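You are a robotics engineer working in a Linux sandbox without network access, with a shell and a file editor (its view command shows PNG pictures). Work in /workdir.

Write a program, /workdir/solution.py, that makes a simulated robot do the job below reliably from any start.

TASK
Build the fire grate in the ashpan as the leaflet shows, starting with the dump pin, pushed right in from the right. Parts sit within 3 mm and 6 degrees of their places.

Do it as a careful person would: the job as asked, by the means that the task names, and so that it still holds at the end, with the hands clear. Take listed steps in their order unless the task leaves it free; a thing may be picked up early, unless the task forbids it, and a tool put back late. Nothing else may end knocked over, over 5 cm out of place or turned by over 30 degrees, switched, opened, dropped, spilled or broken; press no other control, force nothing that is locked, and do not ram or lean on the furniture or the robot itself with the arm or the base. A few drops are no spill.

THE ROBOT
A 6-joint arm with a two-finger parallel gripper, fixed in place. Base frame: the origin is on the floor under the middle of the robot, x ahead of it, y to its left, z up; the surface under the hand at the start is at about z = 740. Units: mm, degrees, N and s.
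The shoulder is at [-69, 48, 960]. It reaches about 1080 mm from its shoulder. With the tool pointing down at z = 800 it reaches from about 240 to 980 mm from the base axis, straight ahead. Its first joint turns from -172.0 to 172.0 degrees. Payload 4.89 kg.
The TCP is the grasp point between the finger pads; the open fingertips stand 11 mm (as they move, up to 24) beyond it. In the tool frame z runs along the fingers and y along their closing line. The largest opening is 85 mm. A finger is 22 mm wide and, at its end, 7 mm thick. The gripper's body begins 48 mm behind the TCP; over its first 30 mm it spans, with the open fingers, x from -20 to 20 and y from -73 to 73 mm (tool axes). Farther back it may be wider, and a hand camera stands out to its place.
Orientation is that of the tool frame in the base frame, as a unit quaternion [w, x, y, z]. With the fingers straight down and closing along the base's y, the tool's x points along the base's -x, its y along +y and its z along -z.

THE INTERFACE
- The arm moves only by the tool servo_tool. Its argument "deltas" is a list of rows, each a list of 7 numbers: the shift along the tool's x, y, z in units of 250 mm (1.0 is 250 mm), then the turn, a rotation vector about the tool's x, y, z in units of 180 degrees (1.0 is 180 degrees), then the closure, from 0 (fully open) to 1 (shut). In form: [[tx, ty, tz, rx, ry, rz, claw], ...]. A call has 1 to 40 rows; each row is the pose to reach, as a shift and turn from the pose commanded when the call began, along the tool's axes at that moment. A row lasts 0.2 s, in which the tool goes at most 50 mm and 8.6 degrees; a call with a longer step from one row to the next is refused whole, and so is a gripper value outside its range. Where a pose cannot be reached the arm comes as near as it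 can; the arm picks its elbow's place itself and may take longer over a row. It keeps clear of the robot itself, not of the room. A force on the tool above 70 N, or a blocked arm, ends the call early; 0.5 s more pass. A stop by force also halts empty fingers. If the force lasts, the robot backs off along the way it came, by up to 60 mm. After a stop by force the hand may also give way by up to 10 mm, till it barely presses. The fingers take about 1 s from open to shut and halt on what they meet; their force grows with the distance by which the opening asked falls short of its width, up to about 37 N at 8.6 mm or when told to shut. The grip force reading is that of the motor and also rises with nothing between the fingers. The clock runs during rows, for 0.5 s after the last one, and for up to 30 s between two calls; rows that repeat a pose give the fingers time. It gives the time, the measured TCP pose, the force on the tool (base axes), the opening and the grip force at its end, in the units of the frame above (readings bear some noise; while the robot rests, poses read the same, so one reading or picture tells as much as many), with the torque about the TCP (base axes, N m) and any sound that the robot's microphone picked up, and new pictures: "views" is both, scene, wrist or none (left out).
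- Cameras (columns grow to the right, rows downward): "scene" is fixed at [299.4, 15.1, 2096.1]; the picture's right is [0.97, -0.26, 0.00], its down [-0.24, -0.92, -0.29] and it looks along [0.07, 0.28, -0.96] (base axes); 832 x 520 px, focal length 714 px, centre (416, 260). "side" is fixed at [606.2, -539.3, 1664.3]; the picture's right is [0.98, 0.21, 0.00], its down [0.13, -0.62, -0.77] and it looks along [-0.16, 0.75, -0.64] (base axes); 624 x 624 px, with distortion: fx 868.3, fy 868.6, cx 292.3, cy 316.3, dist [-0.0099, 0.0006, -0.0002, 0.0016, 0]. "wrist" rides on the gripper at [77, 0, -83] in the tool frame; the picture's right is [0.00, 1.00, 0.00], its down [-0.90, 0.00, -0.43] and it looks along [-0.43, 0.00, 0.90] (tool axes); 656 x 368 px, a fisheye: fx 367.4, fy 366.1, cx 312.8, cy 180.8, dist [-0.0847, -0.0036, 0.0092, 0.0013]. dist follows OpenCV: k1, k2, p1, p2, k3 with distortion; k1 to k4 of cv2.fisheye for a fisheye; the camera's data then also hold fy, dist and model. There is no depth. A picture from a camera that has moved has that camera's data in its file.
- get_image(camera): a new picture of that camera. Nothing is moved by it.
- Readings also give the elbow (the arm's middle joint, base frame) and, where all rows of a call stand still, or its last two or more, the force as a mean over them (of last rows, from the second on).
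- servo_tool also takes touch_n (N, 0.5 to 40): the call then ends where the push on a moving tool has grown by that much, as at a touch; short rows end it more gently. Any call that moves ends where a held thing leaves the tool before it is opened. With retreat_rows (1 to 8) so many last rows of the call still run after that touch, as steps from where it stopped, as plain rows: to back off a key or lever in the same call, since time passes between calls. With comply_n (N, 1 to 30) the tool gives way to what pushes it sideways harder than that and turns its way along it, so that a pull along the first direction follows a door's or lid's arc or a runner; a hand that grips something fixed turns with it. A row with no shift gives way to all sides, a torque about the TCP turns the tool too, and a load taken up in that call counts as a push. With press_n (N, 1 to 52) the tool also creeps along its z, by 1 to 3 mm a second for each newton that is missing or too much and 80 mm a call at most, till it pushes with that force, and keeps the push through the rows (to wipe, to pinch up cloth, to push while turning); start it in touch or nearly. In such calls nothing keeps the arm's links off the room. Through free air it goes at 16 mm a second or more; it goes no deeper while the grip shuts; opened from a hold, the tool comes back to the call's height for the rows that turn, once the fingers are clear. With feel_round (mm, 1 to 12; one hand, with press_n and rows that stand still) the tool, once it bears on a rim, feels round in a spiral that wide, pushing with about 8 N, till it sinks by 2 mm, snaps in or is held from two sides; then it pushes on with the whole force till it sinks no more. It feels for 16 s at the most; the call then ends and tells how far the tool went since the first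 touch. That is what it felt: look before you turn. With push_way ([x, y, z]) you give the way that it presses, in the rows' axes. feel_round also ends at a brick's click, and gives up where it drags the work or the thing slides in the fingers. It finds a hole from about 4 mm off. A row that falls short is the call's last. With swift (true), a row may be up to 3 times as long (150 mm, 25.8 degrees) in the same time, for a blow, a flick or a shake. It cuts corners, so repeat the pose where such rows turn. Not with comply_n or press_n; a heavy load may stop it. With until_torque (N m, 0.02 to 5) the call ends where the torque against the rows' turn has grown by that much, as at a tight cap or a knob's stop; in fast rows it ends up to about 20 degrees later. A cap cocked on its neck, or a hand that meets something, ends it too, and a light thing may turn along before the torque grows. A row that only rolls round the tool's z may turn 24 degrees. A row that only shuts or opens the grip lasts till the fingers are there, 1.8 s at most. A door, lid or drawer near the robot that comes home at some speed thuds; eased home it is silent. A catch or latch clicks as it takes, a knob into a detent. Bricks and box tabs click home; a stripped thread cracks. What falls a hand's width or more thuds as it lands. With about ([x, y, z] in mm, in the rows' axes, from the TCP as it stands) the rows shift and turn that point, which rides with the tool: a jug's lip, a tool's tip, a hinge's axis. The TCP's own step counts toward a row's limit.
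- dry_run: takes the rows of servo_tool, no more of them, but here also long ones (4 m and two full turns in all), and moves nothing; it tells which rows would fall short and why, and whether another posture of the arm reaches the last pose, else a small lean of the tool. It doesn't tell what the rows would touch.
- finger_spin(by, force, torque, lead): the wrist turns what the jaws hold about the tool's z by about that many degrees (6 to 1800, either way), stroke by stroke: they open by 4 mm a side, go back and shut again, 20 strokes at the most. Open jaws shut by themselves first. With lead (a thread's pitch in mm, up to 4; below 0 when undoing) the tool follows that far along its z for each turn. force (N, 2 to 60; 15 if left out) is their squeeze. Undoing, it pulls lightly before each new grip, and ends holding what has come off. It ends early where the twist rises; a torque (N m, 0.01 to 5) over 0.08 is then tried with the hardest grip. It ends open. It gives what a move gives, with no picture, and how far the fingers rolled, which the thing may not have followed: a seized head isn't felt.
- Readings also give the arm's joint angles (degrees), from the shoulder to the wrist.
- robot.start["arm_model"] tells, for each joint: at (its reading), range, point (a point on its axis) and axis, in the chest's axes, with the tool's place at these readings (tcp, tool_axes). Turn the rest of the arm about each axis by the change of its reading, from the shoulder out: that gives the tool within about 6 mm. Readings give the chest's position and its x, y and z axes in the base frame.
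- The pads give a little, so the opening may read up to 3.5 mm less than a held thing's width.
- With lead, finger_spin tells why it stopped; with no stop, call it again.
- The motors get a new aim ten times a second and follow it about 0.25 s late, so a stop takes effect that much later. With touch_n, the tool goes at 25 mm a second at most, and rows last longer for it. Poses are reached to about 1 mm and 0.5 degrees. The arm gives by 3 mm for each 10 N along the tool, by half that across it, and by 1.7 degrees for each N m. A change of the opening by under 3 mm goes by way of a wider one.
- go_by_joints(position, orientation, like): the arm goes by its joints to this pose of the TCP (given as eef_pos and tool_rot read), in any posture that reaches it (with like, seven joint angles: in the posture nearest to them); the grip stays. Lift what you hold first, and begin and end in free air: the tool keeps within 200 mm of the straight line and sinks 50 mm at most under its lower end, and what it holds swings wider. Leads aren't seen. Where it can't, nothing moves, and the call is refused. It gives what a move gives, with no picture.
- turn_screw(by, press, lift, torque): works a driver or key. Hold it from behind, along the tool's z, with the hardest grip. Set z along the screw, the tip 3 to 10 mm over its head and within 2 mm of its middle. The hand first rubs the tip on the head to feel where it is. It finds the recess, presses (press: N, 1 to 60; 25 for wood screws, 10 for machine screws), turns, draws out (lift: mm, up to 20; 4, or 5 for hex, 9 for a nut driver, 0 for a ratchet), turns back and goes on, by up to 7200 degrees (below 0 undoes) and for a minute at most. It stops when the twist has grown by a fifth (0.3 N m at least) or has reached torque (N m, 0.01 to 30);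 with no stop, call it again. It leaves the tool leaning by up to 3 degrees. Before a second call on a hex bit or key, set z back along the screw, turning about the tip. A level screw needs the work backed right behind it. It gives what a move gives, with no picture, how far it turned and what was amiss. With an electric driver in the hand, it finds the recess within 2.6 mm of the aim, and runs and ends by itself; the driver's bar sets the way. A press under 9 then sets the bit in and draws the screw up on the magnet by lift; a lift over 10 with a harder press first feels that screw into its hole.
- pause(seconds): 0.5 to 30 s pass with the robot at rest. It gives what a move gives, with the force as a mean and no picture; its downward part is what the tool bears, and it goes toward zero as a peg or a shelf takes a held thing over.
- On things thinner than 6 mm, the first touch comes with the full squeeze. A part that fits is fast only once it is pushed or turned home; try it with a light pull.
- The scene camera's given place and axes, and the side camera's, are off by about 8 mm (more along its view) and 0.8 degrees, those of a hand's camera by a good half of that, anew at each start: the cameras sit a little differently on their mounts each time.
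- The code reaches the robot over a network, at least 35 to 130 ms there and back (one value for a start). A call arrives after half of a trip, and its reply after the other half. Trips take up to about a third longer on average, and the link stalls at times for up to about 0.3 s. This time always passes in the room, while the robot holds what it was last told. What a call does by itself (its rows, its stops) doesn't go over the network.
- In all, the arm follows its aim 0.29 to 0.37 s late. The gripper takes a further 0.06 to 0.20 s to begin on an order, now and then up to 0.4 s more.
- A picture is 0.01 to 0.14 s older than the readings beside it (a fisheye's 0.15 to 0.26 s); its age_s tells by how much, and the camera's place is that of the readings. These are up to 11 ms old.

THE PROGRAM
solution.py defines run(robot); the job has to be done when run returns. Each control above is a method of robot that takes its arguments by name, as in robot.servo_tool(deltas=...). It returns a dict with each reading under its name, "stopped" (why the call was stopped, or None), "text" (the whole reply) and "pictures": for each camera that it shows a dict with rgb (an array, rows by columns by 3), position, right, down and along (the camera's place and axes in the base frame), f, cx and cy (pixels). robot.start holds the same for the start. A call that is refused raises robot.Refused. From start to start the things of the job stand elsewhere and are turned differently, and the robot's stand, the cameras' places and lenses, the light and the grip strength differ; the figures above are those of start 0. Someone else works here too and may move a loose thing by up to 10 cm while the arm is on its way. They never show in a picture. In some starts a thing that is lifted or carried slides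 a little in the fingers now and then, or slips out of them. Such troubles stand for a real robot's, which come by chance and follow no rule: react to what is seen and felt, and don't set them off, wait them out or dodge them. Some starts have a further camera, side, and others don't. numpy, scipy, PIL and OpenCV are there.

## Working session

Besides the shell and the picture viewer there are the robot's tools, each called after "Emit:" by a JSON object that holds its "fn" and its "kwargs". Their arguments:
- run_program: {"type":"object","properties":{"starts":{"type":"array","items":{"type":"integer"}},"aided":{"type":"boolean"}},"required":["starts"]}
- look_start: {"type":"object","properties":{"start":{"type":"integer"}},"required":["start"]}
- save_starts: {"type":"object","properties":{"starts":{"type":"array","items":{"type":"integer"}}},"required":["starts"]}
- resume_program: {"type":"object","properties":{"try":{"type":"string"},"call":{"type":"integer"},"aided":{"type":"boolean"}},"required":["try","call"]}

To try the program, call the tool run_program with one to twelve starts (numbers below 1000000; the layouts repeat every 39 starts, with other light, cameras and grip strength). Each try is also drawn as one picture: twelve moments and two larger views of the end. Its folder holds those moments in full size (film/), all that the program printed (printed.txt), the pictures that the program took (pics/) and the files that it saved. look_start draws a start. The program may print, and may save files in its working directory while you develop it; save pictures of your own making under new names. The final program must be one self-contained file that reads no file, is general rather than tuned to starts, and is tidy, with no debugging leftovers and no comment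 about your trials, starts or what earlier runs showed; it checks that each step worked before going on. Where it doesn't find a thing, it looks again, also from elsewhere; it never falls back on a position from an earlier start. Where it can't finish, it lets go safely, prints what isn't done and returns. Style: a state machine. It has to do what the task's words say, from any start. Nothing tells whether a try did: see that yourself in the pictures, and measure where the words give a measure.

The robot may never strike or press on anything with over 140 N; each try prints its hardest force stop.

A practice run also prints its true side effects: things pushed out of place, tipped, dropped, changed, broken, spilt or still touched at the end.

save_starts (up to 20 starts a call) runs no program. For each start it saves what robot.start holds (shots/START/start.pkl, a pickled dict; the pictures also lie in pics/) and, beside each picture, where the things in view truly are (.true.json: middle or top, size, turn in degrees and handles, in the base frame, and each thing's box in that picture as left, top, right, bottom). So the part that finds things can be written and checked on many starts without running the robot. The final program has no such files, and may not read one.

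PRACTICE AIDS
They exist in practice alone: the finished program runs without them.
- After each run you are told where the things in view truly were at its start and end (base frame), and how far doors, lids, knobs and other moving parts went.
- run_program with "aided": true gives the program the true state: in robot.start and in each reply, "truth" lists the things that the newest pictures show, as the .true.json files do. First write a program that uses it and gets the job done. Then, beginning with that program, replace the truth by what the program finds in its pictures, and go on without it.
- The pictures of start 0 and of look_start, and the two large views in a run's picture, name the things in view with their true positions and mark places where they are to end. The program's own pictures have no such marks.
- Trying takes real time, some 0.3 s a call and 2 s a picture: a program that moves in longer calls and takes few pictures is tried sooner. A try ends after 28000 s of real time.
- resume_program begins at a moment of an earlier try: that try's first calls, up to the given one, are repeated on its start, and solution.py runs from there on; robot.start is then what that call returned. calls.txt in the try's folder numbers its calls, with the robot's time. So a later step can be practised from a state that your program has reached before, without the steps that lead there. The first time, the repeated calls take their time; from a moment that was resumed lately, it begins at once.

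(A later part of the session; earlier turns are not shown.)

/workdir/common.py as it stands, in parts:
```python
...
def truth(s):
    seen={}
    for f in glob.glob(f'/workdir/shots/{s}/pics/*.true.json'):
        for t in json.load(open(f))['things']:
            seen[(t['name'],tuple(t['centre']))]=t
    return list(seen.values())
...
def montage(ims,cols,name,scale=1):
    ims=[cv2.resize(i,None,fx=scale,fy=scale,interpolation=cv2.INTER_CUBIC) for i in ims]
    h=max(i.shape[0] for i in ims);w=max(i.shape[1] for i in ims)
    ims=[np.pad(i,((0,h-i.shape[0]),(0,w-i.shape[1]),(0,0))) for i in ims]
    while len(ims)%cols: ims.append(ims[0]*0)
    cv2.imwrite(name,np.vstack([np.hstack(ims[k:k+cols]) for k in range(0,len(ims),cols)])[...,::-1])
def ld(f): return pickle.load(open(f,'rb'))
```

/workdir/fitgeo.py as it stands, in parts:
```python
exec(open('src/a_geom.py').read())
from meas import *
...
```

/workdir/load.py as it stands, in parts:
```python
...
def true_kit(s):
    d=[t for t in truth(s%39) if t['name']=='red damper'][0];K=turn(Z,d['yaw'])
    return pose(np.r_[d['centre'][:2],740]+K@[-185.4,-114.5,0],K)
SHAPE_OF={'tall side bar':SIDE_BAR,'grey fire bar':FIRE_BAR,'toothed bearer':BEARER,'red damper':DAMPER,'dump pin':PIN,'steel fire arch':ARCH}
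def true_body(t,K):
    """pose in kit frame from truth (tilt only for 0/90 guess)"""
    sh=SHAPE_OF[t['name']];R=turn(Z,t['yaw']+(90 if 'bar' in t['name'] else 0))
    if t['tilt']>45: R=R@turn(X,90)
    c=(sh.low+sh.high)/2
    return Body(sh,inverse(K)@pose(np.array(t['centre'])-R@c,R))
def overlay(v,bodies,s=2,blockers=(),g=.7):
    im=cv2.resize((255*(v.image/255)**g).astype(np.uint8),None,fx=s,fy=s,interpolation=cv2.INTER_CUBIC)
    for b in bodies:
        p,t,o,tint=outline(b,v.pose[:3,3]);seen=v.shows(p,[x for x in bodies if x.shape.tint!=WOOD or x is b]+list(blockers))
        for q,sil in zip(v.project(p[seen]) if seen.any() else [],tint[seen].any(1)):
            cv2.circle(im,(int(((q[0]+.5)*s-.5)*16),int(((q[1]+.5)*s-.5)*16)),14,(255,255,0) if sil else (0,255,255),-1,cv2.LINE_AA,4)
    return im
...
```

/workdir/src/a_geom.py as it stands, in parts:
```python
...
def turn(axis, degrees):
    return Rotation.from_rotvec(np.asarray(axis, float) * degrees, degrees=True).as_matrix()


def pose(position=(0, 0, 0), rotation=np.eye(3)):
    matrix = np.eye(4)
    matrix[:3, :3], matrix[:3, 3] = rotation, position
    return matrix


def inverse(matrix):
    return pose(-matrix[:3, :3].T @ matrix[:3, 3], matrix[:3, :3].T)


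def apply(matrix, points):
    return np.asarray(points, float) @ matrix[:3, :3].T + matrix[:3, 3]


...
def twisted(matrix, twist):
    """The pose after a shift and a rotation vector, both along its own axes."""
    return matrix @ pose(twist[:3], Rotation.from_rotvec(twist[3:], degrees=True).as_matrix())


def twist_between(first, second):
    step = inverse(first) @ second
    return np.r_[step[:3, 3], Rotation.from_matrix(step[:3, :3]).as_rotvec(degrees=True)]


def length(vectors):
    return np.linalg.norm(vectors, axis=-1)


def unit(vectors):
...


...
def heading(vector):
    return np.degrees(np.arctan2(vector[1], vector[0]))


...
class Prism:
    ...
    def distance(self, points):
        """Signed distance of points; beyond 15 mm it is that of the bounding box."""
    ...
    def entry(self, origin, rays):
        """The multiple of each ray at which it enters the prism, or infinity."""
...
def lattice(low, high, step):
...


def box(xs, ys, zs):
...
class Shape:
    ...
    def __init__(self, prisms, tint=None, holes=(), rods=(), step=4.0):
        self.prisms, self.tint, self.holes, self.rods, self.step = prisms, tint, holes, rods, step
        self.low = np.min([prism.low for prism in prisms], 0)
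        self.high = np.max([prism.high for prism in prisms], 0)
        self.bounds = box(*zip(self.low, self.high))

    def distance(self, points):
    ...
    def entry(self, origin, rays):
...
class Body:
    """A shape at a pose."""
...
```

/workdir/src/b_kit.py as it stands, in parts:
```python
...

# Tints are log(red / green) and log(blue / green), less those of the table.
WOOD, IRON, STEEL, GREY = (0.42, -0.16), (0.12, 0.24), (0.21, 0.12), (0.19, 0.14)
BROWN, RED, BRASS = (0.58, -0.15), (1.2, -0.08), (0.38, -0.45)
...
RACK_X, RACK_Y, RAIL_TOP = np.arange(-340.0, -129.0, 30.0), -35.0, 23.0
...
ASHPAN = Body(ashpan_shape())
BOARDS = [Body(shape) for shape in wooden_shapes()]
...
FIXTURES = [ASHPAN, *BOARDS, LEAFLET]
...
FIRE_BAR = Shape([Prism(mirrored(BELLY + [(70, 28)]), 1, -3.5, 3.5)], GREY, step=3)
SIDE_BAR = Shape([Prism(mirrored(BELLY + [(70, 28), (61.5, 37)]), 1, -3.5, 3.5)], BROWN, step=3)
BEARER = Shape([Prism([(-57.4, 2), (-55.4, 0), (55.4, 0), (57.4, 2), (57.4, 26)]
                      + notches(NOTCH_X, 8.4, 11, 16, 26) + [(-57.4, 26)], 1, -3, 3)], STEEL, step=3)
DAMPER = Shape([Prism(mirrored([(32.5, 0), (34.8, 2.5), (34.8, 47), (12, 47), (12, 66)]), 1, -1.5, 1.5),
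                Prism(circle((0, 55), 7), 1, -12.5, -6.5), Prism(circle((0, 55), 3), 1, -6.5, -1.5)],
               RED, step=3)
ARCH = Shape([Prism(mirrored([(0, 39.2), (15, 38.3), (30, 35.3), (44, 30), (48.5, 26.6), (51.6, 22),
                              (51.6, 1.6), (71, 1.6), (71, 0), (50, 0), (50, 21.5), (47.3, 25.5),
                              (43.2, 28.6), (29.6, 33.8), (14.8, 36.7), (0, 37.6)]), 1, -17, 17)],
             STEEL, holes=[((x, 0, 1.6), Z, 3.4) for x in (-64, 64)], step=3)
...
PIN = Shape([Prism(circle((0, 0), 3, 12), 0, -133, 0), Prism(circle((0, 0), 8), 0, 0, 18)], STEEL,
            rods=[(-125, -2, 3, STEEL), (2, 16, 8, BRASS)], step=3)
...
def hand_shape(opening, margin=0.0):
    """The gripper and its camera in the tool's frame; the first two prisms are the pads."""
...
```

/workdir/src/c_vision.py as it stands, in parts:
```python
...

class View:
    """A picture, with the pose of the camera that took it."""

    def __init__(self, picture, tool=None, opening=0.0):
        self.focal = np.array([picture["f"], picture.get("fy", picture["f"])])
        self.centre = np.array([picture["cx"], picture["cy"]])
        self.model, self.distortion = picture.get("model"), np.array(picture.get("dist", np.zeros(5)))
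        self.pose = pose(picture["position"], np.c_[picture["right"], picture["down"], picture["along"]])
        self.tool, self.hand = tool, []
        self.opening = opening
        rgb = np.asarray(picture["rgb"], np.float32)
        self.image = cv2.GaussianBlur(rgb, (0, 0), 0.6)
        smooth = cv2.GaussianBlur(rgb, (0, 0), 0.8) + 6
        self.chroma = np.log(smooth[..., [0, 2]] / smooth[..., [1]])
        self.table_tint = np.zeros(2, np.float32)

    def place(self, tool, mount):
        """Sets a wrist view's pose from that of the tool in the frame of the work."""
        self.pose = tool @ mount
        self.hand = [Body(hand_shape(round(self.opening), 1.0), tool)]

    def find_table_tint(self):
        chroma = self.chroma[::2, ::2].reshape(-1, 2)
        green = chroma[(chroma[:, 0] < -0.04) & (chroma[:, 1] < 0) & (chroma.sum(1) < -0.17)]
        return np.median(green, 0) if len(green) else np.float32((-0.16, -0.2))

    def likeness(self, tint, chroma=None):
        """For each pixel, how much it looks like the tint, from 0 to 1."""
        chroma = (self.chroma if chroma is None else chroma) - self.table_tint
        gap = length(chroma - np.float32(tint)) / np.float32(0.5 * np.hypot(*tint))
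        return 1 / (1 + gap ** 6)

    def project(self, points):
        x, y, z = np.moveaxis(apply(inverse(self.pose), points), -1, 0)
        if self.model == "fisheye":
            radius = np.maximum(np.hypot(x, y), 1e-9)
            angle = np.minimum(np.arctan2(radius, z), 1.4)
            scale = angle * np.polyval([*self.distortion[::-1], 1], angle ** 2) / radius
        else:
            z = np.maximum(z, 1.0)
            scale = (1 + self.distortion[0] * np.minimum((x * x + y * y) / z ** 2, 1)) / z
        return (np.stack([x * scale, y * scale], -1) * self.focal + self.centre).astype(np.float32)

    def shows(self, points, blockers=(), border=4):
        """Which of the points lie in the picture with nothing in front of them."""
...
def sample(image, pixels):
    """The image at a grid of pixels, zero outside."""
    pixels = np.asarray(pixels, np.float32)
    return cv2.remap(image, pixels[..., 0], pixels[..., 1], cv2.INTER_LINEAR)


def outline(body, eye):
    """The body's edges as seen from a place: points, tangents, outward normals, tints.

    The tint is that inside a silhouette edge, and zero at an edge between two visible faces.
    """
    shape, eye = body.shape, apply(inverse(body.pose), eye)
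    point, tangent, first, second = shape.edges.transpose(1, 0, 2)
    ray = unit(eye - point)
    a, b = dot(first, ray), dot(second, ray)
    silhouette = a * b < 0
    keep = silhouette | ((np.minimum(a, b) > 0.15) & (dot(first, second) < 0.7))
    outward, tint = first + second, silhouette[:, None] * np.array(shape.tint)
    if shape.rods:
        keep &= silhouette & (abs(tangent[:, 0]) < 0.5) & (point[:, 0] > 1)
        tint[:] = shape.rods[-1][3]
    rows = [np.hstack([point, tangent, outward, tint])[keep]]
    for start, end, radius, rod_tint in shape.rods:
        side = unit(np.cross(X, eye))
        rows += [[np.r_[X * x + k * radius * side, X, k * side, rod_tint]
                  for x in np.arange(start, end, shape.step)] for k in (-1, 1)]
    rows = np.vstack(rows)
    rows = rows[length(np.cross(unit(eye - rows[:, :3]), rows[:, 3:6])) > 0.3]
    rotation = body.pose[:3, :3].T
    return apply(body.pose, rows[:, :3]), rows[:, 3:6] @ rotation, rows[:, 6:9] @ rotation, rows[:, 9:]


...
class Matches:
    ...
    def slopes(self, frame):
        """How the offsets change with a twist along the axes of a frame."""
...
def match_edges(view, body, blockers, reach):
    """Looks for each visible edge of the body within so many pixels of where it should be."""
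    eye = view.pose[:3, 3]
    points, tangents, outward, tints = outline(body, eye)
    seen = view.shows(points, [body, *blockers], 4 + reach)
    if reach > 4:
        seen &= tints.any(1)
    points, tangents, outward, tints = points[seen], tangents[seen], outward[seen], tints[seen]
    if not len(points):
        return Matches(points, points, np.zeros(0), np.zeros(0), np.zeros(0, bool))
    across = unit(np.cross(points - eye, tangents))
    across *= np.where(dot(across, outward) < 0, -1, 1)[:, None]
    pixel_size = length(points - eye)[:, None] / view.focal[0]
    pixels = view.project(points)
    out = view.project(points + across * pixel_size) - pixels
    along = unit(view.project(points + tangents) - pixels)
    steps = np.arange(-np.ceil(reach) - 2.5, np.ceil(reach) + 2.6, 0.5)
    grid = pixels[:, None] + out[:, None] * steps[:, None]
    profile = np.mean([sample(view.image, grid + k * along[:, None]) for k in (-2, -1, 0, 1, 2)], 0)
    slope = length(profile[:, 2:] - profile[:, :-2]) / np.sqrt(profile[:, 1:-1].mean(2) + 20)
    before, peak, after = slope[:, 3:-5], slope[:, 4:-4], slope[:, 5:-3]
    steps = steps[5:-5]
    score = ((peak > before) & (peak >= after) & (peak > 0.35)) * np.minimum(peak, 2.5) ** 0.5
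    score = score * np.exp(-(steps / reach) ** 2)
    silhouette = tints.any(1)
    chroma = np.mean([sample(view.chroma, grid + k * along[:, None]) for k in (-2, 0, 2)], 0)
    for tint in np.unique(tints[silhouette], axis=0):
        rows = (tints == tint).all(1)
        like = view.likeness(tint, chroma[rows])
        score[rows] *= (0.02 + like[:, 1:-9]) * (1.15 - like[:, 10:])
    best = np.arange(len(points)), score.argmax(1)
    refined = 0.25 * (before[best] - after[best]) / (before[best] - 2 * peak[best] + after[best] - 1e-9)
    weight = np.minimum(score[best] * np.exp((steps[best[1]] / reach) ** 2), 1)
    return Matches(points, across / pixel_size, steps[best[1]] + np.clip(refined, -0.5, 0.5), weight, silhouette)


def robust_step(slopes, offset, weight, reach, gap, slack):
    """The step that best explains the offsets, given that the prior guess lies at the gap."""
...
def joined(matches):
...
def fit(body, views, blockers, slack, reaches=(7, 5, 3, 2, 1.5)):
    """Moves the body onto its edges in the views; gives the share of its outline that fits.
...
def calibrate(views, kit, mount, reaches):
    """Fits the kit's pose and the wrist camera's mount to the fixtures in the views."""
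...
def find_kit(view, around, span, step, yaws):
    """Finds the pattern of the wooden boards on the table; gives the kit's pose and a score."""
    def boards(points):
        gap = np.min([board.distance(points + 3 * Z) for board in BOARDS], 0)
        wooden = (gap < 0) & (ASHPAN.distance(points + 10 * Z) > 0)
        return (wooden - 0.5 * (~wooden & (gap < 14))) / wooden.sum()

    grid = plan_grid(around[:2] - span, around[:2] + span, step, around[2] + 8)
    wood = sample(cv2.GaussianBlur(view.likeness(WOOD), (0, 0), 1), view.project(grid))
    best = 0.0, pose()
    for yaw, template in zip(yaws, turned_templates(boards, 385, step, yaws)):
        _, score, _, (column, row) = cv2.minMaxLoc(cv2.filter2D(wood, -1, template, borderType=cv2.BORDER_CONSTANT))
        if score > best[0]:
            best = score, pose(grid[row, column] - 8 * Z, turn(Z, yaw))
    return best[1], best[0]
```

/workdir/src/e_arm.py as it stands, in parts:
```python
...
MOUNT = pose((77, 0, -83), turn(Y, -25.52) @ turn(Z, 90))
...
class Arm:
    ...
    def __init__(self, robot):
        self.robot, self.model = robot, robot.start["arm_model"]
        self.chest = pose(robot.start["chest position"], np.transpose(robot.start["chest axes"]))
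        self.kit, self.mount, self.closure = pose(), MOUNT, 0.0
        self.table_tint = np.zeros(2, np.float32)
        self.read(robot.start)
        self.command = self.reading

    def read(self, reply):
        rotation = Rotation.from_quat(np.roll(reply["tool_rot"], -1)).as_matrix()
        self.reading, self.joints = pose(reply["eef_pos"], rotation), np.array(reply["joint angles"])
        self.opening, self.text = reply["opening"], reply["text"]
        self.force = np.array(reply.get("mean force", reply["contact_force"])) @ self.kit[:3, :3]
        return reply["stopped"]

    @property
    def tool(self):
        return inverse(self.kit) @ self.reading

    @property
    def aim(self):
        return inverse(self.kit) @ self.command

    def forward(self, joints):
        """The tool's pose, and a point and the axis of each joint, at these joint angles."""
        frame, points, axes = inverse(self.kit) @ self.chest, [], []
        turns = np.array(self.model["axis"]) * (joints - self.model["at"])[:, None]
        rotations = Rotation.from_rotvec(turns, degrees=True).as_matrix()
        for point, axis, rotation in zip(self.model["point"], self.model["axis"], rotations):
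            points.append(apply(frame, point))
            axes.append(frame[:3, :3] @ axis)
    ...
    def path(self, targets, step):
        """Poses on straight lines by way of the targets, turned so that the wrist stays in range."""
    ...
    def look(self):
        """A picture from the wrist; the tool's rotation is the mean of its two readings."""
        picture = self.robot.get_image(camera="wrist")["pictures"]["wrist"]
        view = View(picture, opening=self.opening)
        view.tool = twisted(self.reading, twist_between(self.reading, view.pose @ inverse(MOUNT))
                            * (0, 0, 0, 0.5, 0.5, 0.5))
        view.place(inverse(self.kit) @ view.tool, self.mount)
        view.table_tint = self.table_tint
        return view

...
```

```bash
cd /workdir
cat > sv.py <<'EOF'
from load import *
FILES={int(f.split('start')[1].split('/')[0]):f for f in sorted(glob.glob('/workdir/runs/*/survey.pkl'))}
def raw(s,mix=(0,0,0,.5,.5,.5)):
    kit,log=ld(FILES[s]);vs=[]
    for l in log:
        v=View(l,opening=l['opening']);v.gap=twist_between(l['reading'],v.pose@inverse(MOUNT));v.bias=(v.pose@inverse(MOUNT))[:3,3]-l['reading'][:3,3]
        v.tool=twisted(l['reading'],v.gap*mix);vs.append(v)
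    tt=np.median([v.find_table_tint() for v in vs],0)
    for v in vs: v.table_tint=tt
    return kit,vs
def calibrated(s):
    kit,vs=raw(s);f=f'/workdir/v/cal{s}.pkl'
    if not os.path.exists(f): pickle.dump(calibrate(vs,kit,MOUNT,(20,12,7,4,2.5,1.5,1.5))[:2],open(f,'wb'))
    kit,mount=ld(f)
    for v in vs: v.place(inverse(kit)@v.tool,mount)
    return kit,mount,vs
if __name__=='__main__':
    for s in sorted(FILES):
        kit,vs=raw(s);t=time.time()
        kit,mount,q=calibrate(vs,kit,MOUNT,(20,12,7,4,2.5,1.5,1.5));t=time.time()-t
        res=[]
        for v in vs:
            m=joined([match_edges(v,b,[ASHPAN]*(b is not ASHPAN),2) for b in BOARDS+[ASHPAN]])
            res.append(robust_step(m.slopes(v.pose)[:,3:],m.offset,m.weight,2,np.zeros(3),np.ones(3)))
        res=np.array(res)
        print(s,twist_between(true_kit(s),kit)[[0,1,2,5]],twist_between(MOUNT,mount),'q %.2f t %.1f'%(q,t),'res',res.std(0),abs(res).max().round(2),'tint sd',np.std([v.find_table_tint() for v in vs],0).round(3),np.mean([v.bias for v in vs],0),np.std([v.bias for v in vs],0).max().round(2))
EOF
python3 sv.py
```

```text
0 [ 0.   -0.05 -0.84 -0.01] [-0.79  1.34 13.41 -0.26  0.25  0.01] q 0.64 t 2.0 res [0.06 0.04 0.06] 0.15 tint sd [0.01 0.  ] [-0.24  0.65  0.81] 0.2
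1 [ 0.   -0.5  -0.3   0.06] [ 1.36  1.69 -0.57 -0.03 -0.08  0.21] q 0.71 t 1.9 res [0.04 0.04 0.05] 0.11 tint sd [0.01 0.  ] [-0.3  -0.4   0.57] 0.2
2 [ 0.34  0.16 -0.2   0.04] [ 2.13  0.6  -5.63 -0.28  0.12  0.11] q 0.71 t 1.9 res [0.06 0.04 0.05] 0.11 tint sd [0.01 0.  ] [ 0.36 -0.27  0.6 ] 0.23
3 [ 0.28 -0.68 -0.35  0.05] [ 0.91 -1.39 -8.65 -0.13  0.41 -0.07] q 0.72 t 1.8 res [0.04 0.04 0.03] 0.09 tint sd [0.01 0.  ] [-0.58 -0.86  1.04] 0.3
4 [-0.2  -0.11  0.13  0.01] [ 1.34 -0.92 -6.05 -0.56 -0.24 -0.16] q 0.68 t 2.0 res [0.06 0.04 0.07] 0.16 tint sd [0.01 0.  ] [0.36 0.59 0.74] 0.2
5 [ 0.96  0.2  -0.6   0.02] [ 1.96 -0.06  7.99 -0.13  0.15 -0.21] q 0.68 t 2.0 res [0.05 0.04 0.1 ] 0.31 tint sd [0.01 0.  ] [-0.29 -0.23  0.77] 0.22
6 [ 0.1  -0.47 -0.22  0.04] [ 1.61  2.58  8.46 -0.13 -0.09 -0.14] q 0.74 t 1.8 res [0.02 0.02 0.04] 0.07 tint sd [0.01 0.01] [-0.29  0.48  0.86] 0.32
7 [ 0.19  0.39 -0.24  0.02] [-0.7  -4.99  2.41  0.17  0.41 -0.15] q 0.71 t 2.0 res [0.03 0.03 0.06] 0.17 tint sd [0.01 0.  ] [0.73 0.34 1.01] 0.18
8 [ 0.85  0.16 -0.29  0.05] [-4.67 -0.57 -6.25 -0.16  0.06 -0.09] q 0.71 t 1.8 res [0.05 0.05 0.06] 0.13 tint sd [0.01 0.  ] [-0.11  0.71  0.83] 0.22
9 [ 0.46  0.39 -0.18 -0.01] [ 1.71  0.83 -4.21  0.02 -0.04 -0.08] q 0.69 t 1.9 res [0.05 0.04 0.06] 0.14 tint sd [0.01 0.01] [ 0.44 -0.56  0.98] 0.18
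10 [ 0.15 -0.1  -0.29 -0.04] [-2.39 -1.7  -1.49 -0.29 -0.03 -0.16] q 0.71 t 1.8 res [0.03 0.04 0.04] 0.12 tint sd [0.01 0.01] [0.74 0.2  0.89] 0.22
11 [ 0.16  0.01 -0.3   0.03] [ 0.66 -5.16  1.35 -0.02  0.39 -0.11] q 0.74 t 1.9 res [0.03 0.02 0.08] 0.18 tint sd [0.01 0.  ] [0.29 0.6  0.77] 0.16
22 [ 0.35  0.43 -0.36 -0.04] [ 0.95 -5.36 -2.01 -0.28  0.05  0.82] q 0.74 t 1.9 res [0.04 0.02 0.07] 0.13 tint sd [0.01 0.  ] [0.35 0.67 1.09] 0.18
28 [ 0.71  0.32 -0.83  0.04] [ 3.12 -1.28 -0.59 -0.15  0.    0.03] q 0.68 t 1.8 res [0.03 0.03 0.06] 0.11 tint sd [0.01 0.  ] [ 0.05 -0.9   1.07] 0.22
35 [ 0.57  0.26  0.24 -0.01] [ -4.64   2.94 -11.31   0.5    0.43   0.51] q 0.70 t 2.0 res [0.05 0.05 0.08] 0.18 tint sd [0.01 0.01] [-0.42  0.48  0.81] 0.18
```

```bash
cd /workdir; cat > t1.py <<'EOF'
from sv import *
ims=[]
for s,k in [(35,8),(22,1),(28,12),(8,2),(6,6),(10,5)]:
    kit,mount,vs=calibrated(s);v=vs[k]
    c=v.chroma-v.table_tint
    P=np.float32([(0,0),WOOD,BROWN,GREY,IRON,RED,BRASS]);col=np.uint8([(0,120,0),(230,200,120),(160,60,0),(255,255,255),(0,0,200),(255,0,0),(255,255,0)])
    ims+=[(255*(v.image/255)**.7).astype(np.uint8),col[length(c[:,:,None]-P).argmin(2)]]
montage(ims,4,'v/a.png',.75)
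EOF
python3 t1.py
```

```text
(no output)
```

View /workdir/v/a.png

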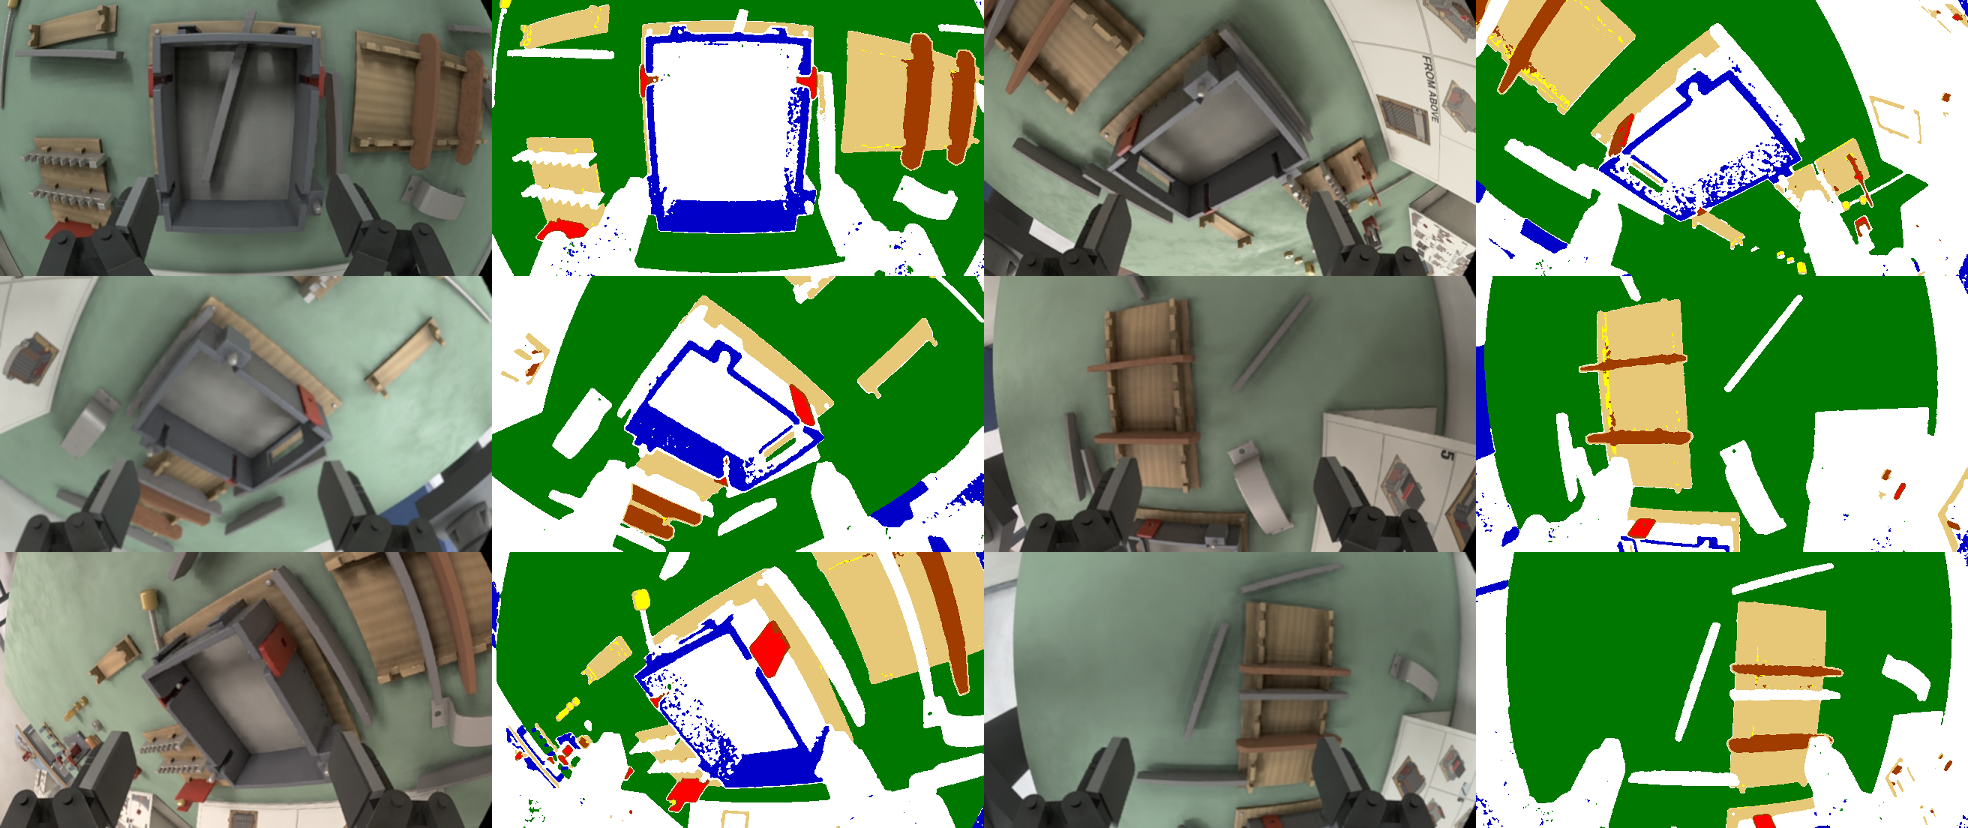

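```bash
cd /workdir; python3 - <<'EOF'
s=open('src/b_kit.py').read()
a=s.index("# Tints are"); b=s.index("RIM = ")
s=s[:a]+'''# The tint of each colour is log(red / green) and log(blue / green), less those of the table.
GREEN, WOOD, GREY, BROWN, RED, BRASS = range(6)
TINTS = np.float32([(0, 0), (0.42, -0.16), (0.18, 0.15), (0.58, -0.15), (1.15, -0.08), (0.38, -0.45)])

'''+s[b:]
s=s.replace("IRON","GREY").replace("STEEL","GREY")
open('src/b_kit.py','w').write(s)
s=open('src/a_geom.py').read()
s=s.replace("tint","colour")
s=s.replace("""        self.bounds = box(*zip(self.low, self.high))
""","""        self.bounds, self.middle = box(*zip(self.low, self.high)), (self.low + self.high) / 2
""")
s=s.replace("""    @property
    def skin(self):
        return apply(self.pose, self.shape.skin)
""","""    @property
    def skin(self):
        return apply(self.pose, self.shape.skin)

    @property
    def middle(self):
        return apply(self.pose, self.shape.middle)
""")
open('src/a_geom.py','w').write(s)
s=open('src/c_vision.py').read()
a=s.index("class View"); b=s.index("    def project")
s=s[:a]+'''class View:
    """A picture, with the pose of the camera that took it and the colour class of each pixel."""

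    def __init__(self, picture, table_tint=None, opening=0.0):
        self.focal = np.array([picture["f"], picture.get("fy", picture["f"])])
        self.centre = np.array([picture["cx"], picture["cy"]])
        self.model, self.distortion = picture.get("model"), np.array(picture.get("dist", np.zeros(5)))
        self.pose = pose(picture["position"], np.c_[picture["right"], picture["down"], picture["along"]])
        self.tool, self.hand, self.opening = None, [], opening
        rgb = np.asarray(picture["rgb"], np.float32)
        self.image = cv2.GaussianBlur(rgb, (0, 0), 0.6)
        smooth = cv2.GaussianBlur(rgb, (0, 0), 0.8) + 6
        chroma = np.log(smooth[..., [0, 2]] / smooth[..., [1]])
        if table_tint is None:
            green = chroma[(chroma[..., 0] < -0.04) & (chroma[..., 1] < 0) & (chroma.sum(2) < -0.17)]
            table_tint = np.median(green, 0) if len(green) else np.float32((-0.16, -0.2))
        self.table_tint = table_tint
        gaps = np.array([length(chroma - table_tint - tint) ** 2 for tint in TINTS])
        odds = np.exp((gaps.min(0) - gaps) / 0.008)
        self.shares = odds / odds.sum(0)

    def place(self, tool, mount):
        """Sets a wrist view's pose from that of the tool in the kit's frame."""
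        self.pose = tool @ mount
        self.hand = [Body(hand_shape(round(self.opening), 1.0), tool)]

'''+s[b:]
s=s.replace('''def outline(body, eye):
    """The body's edges as seen from a place: points, tangents, outward normals, tints.

    The tint is that inside a silhouette edge, and zero at an edge between two visible faces.
''','''def outline(body, eye):
    """The body's edges as seen from a place: points, tangents, outward normals, colours.

    The colour is that inside a silhouette edge, and zero at an edge between two visible faces.
''')
s=s.replace("silhouette[:, None] * np.array(shape.tint)","silhouette[:, None] * shape.colour")
s=s.replace("outward, tint = ","outward, colour = ").replace("tint[:] = shape.rods","colour[:] = shape.rods").replace("outward, tint])","outward, colour])").replace("rod_tint","rod_colour")
s=s.replace("rows[:, 6:9] @ rotation, rows[:, 9:]","rows[:, 6:9] @ rotation, rows[:, 9].astype(int)")
s=s.replace("outward, tints = ","outward, colours = ").replace("seen &= tints.any(1)","seen &= colours > 0").replace("tints[seen]","colours[seen]")
a=s.index("    silhouette = tints.any(1)"); b=s.index("    best = np.arange")
s=s[:a]+'''    silhouette = colours > 0
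    for colour in np.unique(colours[silhouette]):
        rows = colours == colour
        share = np.mean([sample(view.shares[colour], grid[rows] + k * along[rows, None]) for k in (-2, 0, 2)], 0)
        score[rows] *= (0.02 + share[:, 1:-9]) * (1.15 - share[:, 10:])
'''+s[b:]
s=s.replace("view.likeness(WOOD)","view.shares[WOOD] + view.shares[BROWN]")
s=s.replace('''    pixels = np.asarray(pixels, np.float32)
    return cv2.remap(image, pixels[..., 0], pixels[..., 1], cv2.INTER_LINEAR)
''','''    pixels = np.asarray(pixels, np.float32)
    return cv2.remap(image, pixels[..., 0], pixels[..., 1], cv2.INTER_LINEAR)


def pick(image, pixels):
    """The image at a list of pixels, zero outside."""
    column, row = np.clip(pixels + 1.5, 0, np.add(image.shape[::-1], 1)).astype(int).T
    return np.pad(image, 1)[row, column]
''')
open('src/c_vision.py','w').write(s)
s=open('src/e_arm.py').read()
s=s.replace("self.table_tint = np.zeros(2, np.float32)","self.table_tint = None")
s=s.replace("view = View(picture, opening=self.opening)","view = View(picture, self.table_tint, self.opening)").replace("        view.table_tint = self.table_tint\n","")
open('src/e_arm.py','w').write(s)
s=open('load.py').read()
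s=s.replace("x.shape.tint!=WOOD","x.shape.colour!=WOOD").replace("tint[seen].any(1)","tint[seen]>0")
s=s.replace("R=turn(Z,t['yaw']+(90 if 'bar' in t['name'] else 0))","R=turn(Z,t['yaw']+(90 if 'bar' in t['name'] and t['tilt']<45 else 0))")
open('load.py','w').write(s)
s=open('sv.py').read()
s=s.replace("""v=View(l,opening=l['opening']);""","""v=View(l,vs[0].table_tint if vs else None,l['opening']);""").replace("""    tt=np.median([v.find_table_tint() for v in vs],0)
    for v in vs: v.table_tint=tt
""","")
s=s.replace(""",'tint sd',np.std([v.find_table_tint() for v in vs],0).round(3),np.mean([v.bias for v in vs],0),np.std([v.bias for v in vs],0).max().round(2))""",")")
open('sv.py','w').write(s)
EOF
rm -f v/cal*.pkl; python3 sv.py | cut -c1-130
cat > src/d_find.py <<'EOF'
# ------------------------------------------------------------------------- finding the parts

SURE, LIKELY = 0.68, 0.42
NARROW, WIDE = 10.0, 30.0
# How each part may lie in a narrow or a wide strip of the plan: a roll, then a turn about z.
STANDING, FLAT = [(0, 0), (180, 0)], [(90, 0), (-90, 0)]
RESTS = {FIRE_BAR: {NARROW: STANDING, WIDE: FLAT},
         SIDE_BAR: {NARROW: STANDING, WIDE: FLAT},
         PIN: {NARROW: [(0, 0), (0, 180)]},
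         ARCH: {WIDE: STANDING + FLAT},
         BEARER: {NARROW: STANDING, WIDE: FLAT},
         DAMPER: {NARROW: [(0, 0), (0, 180)], WIDE: list(itertools.product((90, -90), range(0, 360, 30)))}}


def near(bodies, point, reach):
    return [body for body in bodies if body.distance(point[None])[0] < reach]


def examine(body, views, bodies, slack=(8, 8, 8, 8, 6, 6), reaches=(9, 6, 4, 2.5, 1.5)):
    """Fits the body to the views that show it best; gives the share of its outline that fits."""
    blockers = near([other for other in bodies if other is not body], body.middle, 130)
    points = body.skin[::len(body.shape.skin) // 25]
    merits = [view.shows(points, blockers).mean() / length(view.pose[:3, 3] - body.middle) for view in views]
    chosen = [views[k] for k in np.argsort(merits)[::-1][:5] if merits[k] > 0]
    return fit(body, chosen, blockers, slack, reaches) if chosen else 0.0


def hull(views, low, high):
    """The points of a box that no view shows against the bare table or a bare board."""
    points = lattice(low, high, 3.3).astype(np.float32)
    for view in views:
        bare = cv2.erode(view.shares[GREEN] + view.shares[WOOD], np.ones((3, 3)))
        points = points[pick(bare, view.project(points)) < 0.5]
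    return points


def unexplained(points, colour, views, bodies):
    """Those of the points that have the colour in two views where no known body accounts for it."""
    matches = np.array([pick(view.shares[colour], view.project(points)) > 0.5 for view in views])
    keep = matches.sum(0) >= 2
    for body in bodies:
        keep[keep] = body.distance(points[keep]) > 2.5
    points, matches = points[keep].astype(float), matches[:, keep]
    alike = [body for body in bodies if body.shape.colour in (colour, None)]
    for view, match in zip(views, matches):
        eye = view.pose[:3, 3]
        for body in [*view.hand, *alike]:
            match[match] = np.isinf(body.entry(eye, points[match] - eye))
    return points[matches.sum(0) >= 2]


def blobs(points):
    """The points, split into groups that hang together in the plan, the largest first."""
    if not len(points):
        return []
    cells = ((points[:, :2] - points[:, :2].min(0)) // 6).astype(int)
    plan = np.zeros(cells.max(0) + 1, np.uint8)
    plan[tuple(cells.T)] = 1
    count, labels = cv2.connectedComponents(cv2.dilate(plan, np.ones((2, 2))))
    groups = [points[labels[tuple(cells.T)] == k] for k in range(1, count)]
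    return sorted((group for group in groups if len(group) >= 25), key=len, reverse=True)


def strip(points, span, width):
    """The frame of the strip that holds most of the points, and which points lie in it."""
    plan, best = np.unique(points[:, :2], axis=0), (0, 0, 0)
    for yaw in range(0, 180, 2):
        flat = plan @ turn(Z, yaw)[:2, :2]
        cells = ((flat - flat.min(0)) // 2).astype(int)
        counts = np.zeros(cells.max(0) + 1, np.float32)
        np.add.at(counts, tuple(cells.T), 1)
        sums = cv2.boxFilter(counts, -1, (int(width // 2) | 1, int(span // 2) | 1), normalize=False,
                             borderType=cv2.BORDER_CONSTANT)
        if sums.max() > best[0]:
            best = sums.max(), yaw, flat.min(0) + 2 * np.argwhere(sums == sums.max())[0] + 1
    flat = points[:, :2] @ turn(Z, best[1])[:2, :2]
    inside = (abs(flat - best[2]) < (span / 2 + 6, width / 2 + 3)).all(1)
    along = flat[inside, 0] - (flat[inside, 0].min() + flat[inside, 0].max()) / 2
    slope, middle = np.linalg.lstsq(np.c_[along, np.ones(len(along))], points[inside], rcond=None)[0]
    pitch = np.degrees(np.arcsin(unit(slope)[2]))
    return pose(middle, turn(Z, heading(slope)) @ turn(Y, -pitch * (abs(pitch) > 7))), inside


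def identify(points, shapes, views, bodies):
    """The best part for a group of points, its merit, and the points that have been tried."""
    best, tried = (0.0, None), np.zeros(len(points), bool)
    strips = lru_cache(None)(lambda span, width: strip(points, span, width))
    for shape in shapes:
        for width, rests in RESTS[shape].items():
            frame, inside = strips(76 if shape is DAMPER else 144, width)
            tried |= inside & (width == min(min(RESTS[other]) for other in shapes))
            for roll, yaw in rests:
                body = Body(shape, frame @ pose(rotation=turn(Z, yaw) @ turn(X, roll)) @ pose(-shape.middle))
                merit = examine(body, views, bodies)
                if merit > best[0] and body.skin[:, 2].min() > -4:
                    best = merit, body
            if best[0] > SURE:
                return best[1], best[0], tried
    return best[1], best[0], tried


def find_parts(views, wanted, guesses, bodies, low, high):
    """Finds the wanted shapes, first among the guesses and then anywhere in a box."""
    found, wanted = [], list(wanted)

    def accept(body):
        if body.shape in wanted and all(other.distance(body.skin).min() > -2.5 for other in found):
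            wanted.remove(body.shape)
            found.append(body)
            return True

    points = hull(views, low, high)
    for guess in guesses:
        inside = np.sum(guess.distance(points) < 1) * 3.3 ** 3
        body = Body(guess.shape, guess.pose)
        if body.shape in wanted and inside > 1500 and examine(body, views, bodies + found, (2,) * 6, (4, 2.5, 1.5)) > LIKELY:
            accept(body)
    for colour in (RED, BROWN, GREY):
        if not any(shape.colour == colour for shape in wanted):
            continue
        groups = blobs(unexplained(points, colour, views, bodies + found))
        for _ in range(25):
            shapes = [shape for shape in RESTS if shape in wanted and shape.colour == colour]
            if not (groups and shapes):
                break
            group = groups.pop(0)
            body, merit, tried = identify(group, shapes, views, bodies + found)
            if merit > LIKELY and accept(body):
                tried = body.distance(group) < 7
            groups = sorted(groups + blobs(group[~tried]), key=len, reverse=True)
    return found


def stored_parts():
    """Parts as they would stand in the rack and on the stand."""
    bars = [Body(shape, pose((x, RACK_Y, 10), turn(Z, 90))) for shape in (SIDE_BAR, FIRE_BAR) for x in RACK_X]
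    return bars + [Body(shape, pose((185, y, 6))) for shape, y in ((DAMPER, 120), (BEARER, 75), (BEARER, 30))]


EOF
cat > t_find.py <<'EOF'
from sv import *
ALL=[PIN,BEARER,BEARER,DAMPER]+[FIRE_BAR]*6+[SIDE_BAR]*2+[ARCH]
NAME={v:k for k,v in SHAPE_OF.items()}
for s in (list(map(int,sys.argv[1:])) or sorted(FILES)):
    kit,mount,vs=calibrated(s);t=time.time()
    found=find_parts(vs,ALL,stored_parts(),FIXTURES,(-600,-340,0),(420,290,80));t=time.time()-t
    T=[x for x in truth(s) if x['name'] in SHAPE_OF];out=[];used=set();qs=[]
    for x in T:
        c=apply(inverse(kit),x['centre']);c_=[b for b in found if b.shape is SHAPE_OF[x['name']] and length(b.middle-c)<12]
        if not c_: out.append('MISS %s %s tilt %d'%(x['name'],c.round(),x['tilt']));continue
        b=c_[0];used.add(b);tilt=np.degrees(np.arccos(np.clip(b.pose[2,2],-1,1)));q=examine(Body(b.shape,b.pose),vs,FIXTURES+[o for o in found if o is not b],(1,)*6,(1.5,));qs.append(q)
        if length(b.middle-c)>2.5 or (abs(tilt-x['tilt'])>5 and b.shape is not PIN): out.append('OFF %s %s %s tilt %d/%d q %.2f'%(x['name'],c.round(),(b.middle-c).round(1),tilt,x['tilt'],q))
    out+=['FALSE %s %s'%(NAME[b.shape],b.middle.round()) for b in found if b not in used]
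    print(s,'%.1fs'%t,np.sort(qs)[[0,1,2,-4]],'; '.join(out))
EOF
python3 t_find.py
```

```text
0 [ 0.01 -0.04 -0.75 -0.01] [-0.83  1.42 13.33 -0.25  0.26  0.01] q 0.64 t 1.0 res [0.06 0.04 0.06] 0.16
1 [ 0.   -0.5  -0.28  0.06] [ 1.37  1.71 -0.59 -0.02 -0.08  0.2 ] q 0.72 t 1.1 res [0.04 0.04 0.05] 0.13
2 [ 0.34  0.16 -0.15  0.04] [ 2.14  0.62 -5.67 -0.28  0.12  0.12] q 0.71 t 1.1 res [0.06 0.04 0.06] 0.13
3 [ 0.28 -0.68 -0.29  0.05] [ 0.89 -1.35 -8.73 -0.12  0.41 -0.07] q 0.72 t 1.0 res [0.04 0.04 0.03] 0.09
4 [-0.2  -0.12  0.17  0.01] [ 1.37 -0.87 -6.09 -0.55 -0.25 -0.16] q 0.68 t 1.0 res [0.07 0.04 0.07] 0.16
5 [ 0.95  0.18 -0.63  0.01] [ 2.01 -0.05  7.99 -0.12  0.15 -0.2 ] q 0.68 t 1.0 res [0.05 0.04 0.1 ] 0.31
6 [ 0.09 -0.47 -0.16  0.04] [ 1.65  2.64  8.39 -0.12 -0.09 -0.14] q 0.74 t 1.0 res [0.02 0.02 0.04] 0.09
7 [ 0.18  0.37 -0.18  0.03] [-0.67 -4.92  2.35  0.19  0.4  -0.15] q 0.72 t 1.0 res [0.03 0.03 0.07] 0.18
8 [ 0.84  0.15 -0.24  0.05] [-4.68 -0.52 -6.32 -0.15  0.05 -0.09] q 0.72 t 1.2 res [0.05 0.05 0.05] 0.13
9 [ 0.45  0.39 -0.08 -0.01] [ 1.71  0.92 -4.31  0.03 -0.05 -0.08] q 0.70 t 1.0 res [0.05 0.04 0.06] 0.15
10 [ 0.17 -0.09 -0.23 -0.04] [-2.41 -1.64 -1.56 -0.28 -0.03 -0.16] q 0.71 t 1.0 res [0.03 0.04 0.05] 0.12
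11 [ 0.16  0.   -0.27  0.03] [ 0.69 -5.13  1.29 -0.01  0.39 -0.11] q 0.74 t 1.1 res [0.03 0.02 0.07] 0.16
22 [ 0.36  0.43 -0.29 -0.03] [ 0.96 -5.28 -2.08 -0.27  0.05  0.82] q 0.74 t 1.0 res [0.04 0.03 0.07] 0.13
28 [ 0.71  0.33 -0.79  0.04] [ 3.15 -1.25 -0.62 -0.14 -0.01  0.03] q 0.68 t 1.0 res [0.03 0.03 0.06] 0.12
35 [ 0.57  0.24  0.29 -0.  ] [ -4.65   2.94 -11.39   0.5    0.42   0.5 ] q 0.70 t 1.0 res [0.05 0.05 0.08] 0.18
0 6.3s [0.57 0.57 0.69 0.77] MISS grey fire bar [-245.  113.   15.] tilt 0; MISS grey fire bar [ -64. -111.    4.] tilt 90; MISS grey fire bar [ 110. -204.   15.] tilt 0; MISS grey fire bar [  28. -190.   15.] tilt 0; MISS dump pin [188. -60.   9.] tilt 0; FALSE grey fire bar [-588. -201.   16.]; FALSE grey fire bar [-598. -267.   16.]; FALSE grey fire bar [-576. -198.   52.]; FALSE grey fire bar [-582.   48.   37.]; FALSE dump pin [-586.  222.   21.]
1 10.0s [0.56 0.72 0.73 0.74] MISS grey fire bar [-388. -123.   14.] tilt 0; MISS grey fire bar [-83. -51.  14.] tilt 0; MISS grey fire bar [-115. -147.   14.] tilt 0; MISS grey fire bar [ 116. -204.   14.] tilt 0; MISS grey fire bar [ -14. -197.   14.] tilt 0; MISS dump pin [260. -44.   6.] tilt 2; FALSE grey fire bar [-582.  218.   37.]; FALSE grey fire bar [-585. -199.   23.]; FALSE grey fire bar [-583.   59.   33.]; FALSE dump pin [-96. 157.  14.]; FALSE grey fire bar [-275.  216.   30.]; FALSE grey fire bar [423. 220.  47.]
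2 6.7s [0.62 0.69 0.74 0.91] MISS grey fire bar [-362. -109.   14.] tilt 0; MISS grey fire bar [ -75. -159.   14.] tilt 0; MISS grey fire bar [-207.  107.   14.] tilt 0; MISS grey fire bar [138. -38.  14.] tilt 0; MISS dump pin [ 195. -145.    8.] tilt 4; FALSE grey fire bar [-601.  -92.   10.]; FALSE grey fire bar [-588. -230.   22.]; FALSE grey fire bar [-593.  134.   17.]; FALSE grey fire bar [-576.  213.   61.]; FALSE dump pin [-583.  -55.   32.]
3 8.2s [0.57 0.62 0.71 0.81] MISS grey fire bar [-385.   43.   14.] tilt 0; MISS grey fire bar [-145. -148.   14.] tilt 0; MISS grey fire bar [  50. -185.   14.] tilt 0; MISS grey fire bar [84. 40. 14.] tilt 0; MISS dump pin [258. -62.   6.] tilt 2; FALSE grey fire bar [-587. -225.   26.]; FALSE grey fire bar [237. 245.  16.]; FALSE dump pin [-598.  213.   11.]; FALSE grey fire bar [-601.   -1.   10.]; FALSE grey fire bar [414. 220.  52.]
4 7.4s [0.51 0.65 0.71 0.82] MISS grey fire bar [-263. -147.   14.] tilt 0; MISS grey fire bar [ -86. -157.   14.] tilt 0; MISS dump pin [232. -78.   6.] tilt 67; FALSE grey fire bar [-592. -169.   15.]; FALSE grey fire bar [-598.  223.   18.]; FALSE dump pin [411. 192.  47.]
5 7.5s [0.45 0.59 0.61 0.81] MISS grey fire bar [-387.   15.   15.] tilt 0; MISS grey fire bar [  -8. -154.   15.] tilt 0; MISS grey fire bar [-83. -34.  15.] tilt 0; MISS dump pin [ 177. -209.    7.] tilt 2; FALSE grey fire bar [-588. -206.   18.]; FALSE grey fire bar [-595.  155.   22.]; FALSE grey fire bar [-223.  246.   21.]; FALSE dump pin [-83. -33.  28.]
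6 7.6s [0.62 0.68 0.71 0.88] MISS grey fire bar [-420.  -80.   14.] tilt 0; MISS grey fire bar [ -72. -159.   14.] tilt 0; MISS grey fire bar [-199.  163.   14.] tilt 0; MISS grey fire bar [-90. -23.  14.] tilt 0; MISS dump pin [ 73. -74.  12.] tilt 4; FALSE grey fire bar [-591. -199.   15.]; FALSE grey fire bar [-579.   90.   46.]; FALSE grey fire bar [-591.  130.   16.]; FALSE grey fire bar [-575. -265.   63.]; FALSE dump pin [412. 221.  43.]
7 7.6s [0.57 0.62 0.73 0.87] MISS grey fire bar [-406.   -0.   14.] tilt 0; MISS grey fire bar [  51. -179.   14.] tilt 0; MISS grey fire bar [ -75. -149.   15.] tilt 1; MISS dump pin [267. -77.   6.] tilt 2; FALSE grey fire bar [-586. -231.   25.]; FALSE grey fire bar [-589.   24.   26.]; FALSE grey fire bar [-598.  218.   18.]; FALSE dump pin [-406.   -0.   27.]
8 8.5s [0.56 0.61 0.72 0.83] MISS grey fire bar [-101. -133.   14.] tilt 0; MISS grey fire bar [-425.  -56.   14.] tilt 0; MISS grey fire bar [-153. -166.   14.] tilt 0; MISS grey fire bar [-293.  123.   14.] tilt 0; MISS grey fire bar [   6. -152.   15.] tilt 1; MISS dump pin [155. -20.   6.] tilt 45; FALSE grey fire bar [-587. -232.   26.]; FALSE grey fire bar [-602.  -65.    8.]; FALSE grey fire bar [-589.    1.   27.]; FALSE grey fire bar [-589.  138.   17.]; FALSE dump pin [410. 192.  49.]; FALSE grey fire bar [420. 207.  49.]
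9 7.3s [0.59 0.68 0.72 0.87] MISS grey fire bar [-304.  135.   14.] tilt 0; MISS grey fire bar [-375.   -5.   14.] tilt 0; MISS grey fire bar [-157.   77.   14.] tilt 0; MISS grey fire bar [ -75. -174.   14.] tilt 0; MISS dump pin [ 140. -102.    8.] tilt 0; FALSE grey fire bar [-588. -233.   23.]; FALSE grey fire bar [-600.   24.    9.]; FALSE grey fire bar [-599.  221.   15.]; FALSE dump pin [409. 187.  49.]; FALSE grey fire bar [-592. -304.   17.]
10 6.7s [0.51 0.6  0.68 0.82] MISS grey fire bar [-262. -143.   14.] tilt 0; MISS grey fire bar [-393.  -40.   14.] tilt 0; MISS grey fire bar [-137. -157.   14.] tilt 0; MISS grey fire bar [   4. -132.   15.] tilt 1; MISS dump pin [ 236. -130.    8.] tilt 4; FALSE dump pin [-581. -215.   41.]; FALSE grey fire bar [-591. -163.   15.]; FALSE grey fire bar [-587.   18.   26.]; FALSE grey fire bar [-593.  220.   17.]; FALSE grey fire bar [-575. -284.   66.]
11 7.4s [0.5  0.63 0.72 0.89] MISS grey fire bar [-376. -131.    3.] tilt 90; MISS grey fire bar [  92. -190.   14.] tilt 0; MISS grey fire bar [-116. -173.   14.] tilt 0; MISS dump pin [228. -78.   6.] tilt 23; FALSE grey fire bar [-592. -171.   14.]; FALSE grey fire bar [-596.  139.   20.]; FALSE grey fire bar [-232.  252.   21.]; FALSE dump pin [-387. -134.    6.]
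22 6.7s [0.64 0.67 0.71 0.87] MISS grey fire bar [-328. -129.   14.] tilt 0; MISS grey fire bar [-419.    4.   14.] tilt 0; MISS grey fire bar [ -89. -184.   14.] tilt 0; MISS dump pin [285. 141.   6.] tilt 2; MISS steel fire arch [-287.  119.   20.] tilt 0; FALSE steel fire arch [-599. -269.   23.]; FALSE grey fire bar [-592. -164.   15.]; FALSE grey fire bar [-589.   20.   25.]; FALSE grey fire bar [-598.  213.   11.]; FALSE dump pin [413. 223.  42.]
28 8.2s [0.46 0.54 0.6  0.77] MISS grey fire bar [-376.   67.   15.] tilt 0; MISS grey fire bar [ -47. -112.   15.] tilt 0; MISS grey fire bar [-160. -169.   15.] tilt 0; MISS dump pin [ 293. -105.    7.] tilt 2; MISS steel fire arch [-158.  125.   21.] tilt 0; FALSE grey fire bar [-592. -274.   13.]; FALSE grey fire bar [-597.  126.   21.]; FALSE dump pin [-574. -264.   63.]; FALSE grey fire bar [-595.  -27.   20.]; FALSE steel fire arch [227. 240.  19.]
35 7.5s [0.67 0.67 0.69 0.69] MISS grey fire bar [ -93. -159.   14.] tilt 0; MISS grey fire bar [-379.  -38.   17.] tilt 7; MISS grey fire bar [-92.  17.  14.] tilt 0; MISS grey fire bar [-312. -140.   14.] tilt 0; MISS grey fire bar [169. -78.  14.] tilt 0; MISS grey fire bar [  7. -30.  25.] tilt 0; MISS dump pin [288. -99.   6.] tilt 2; FALSE grey fire bar [-589. -280.   17.]; FALSE dump pin [-576. -264.   55.]; FALSE grey fire bar [-590. -113.   16.]; FALSE grey fire bar [-591.   45.   17.]; FALSE grey fire bar [-588.  207.   20.]; FALSE grey fire bar [-577.  203.   57.]; FALSE grey fire bar [424. 220.  42.]
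```

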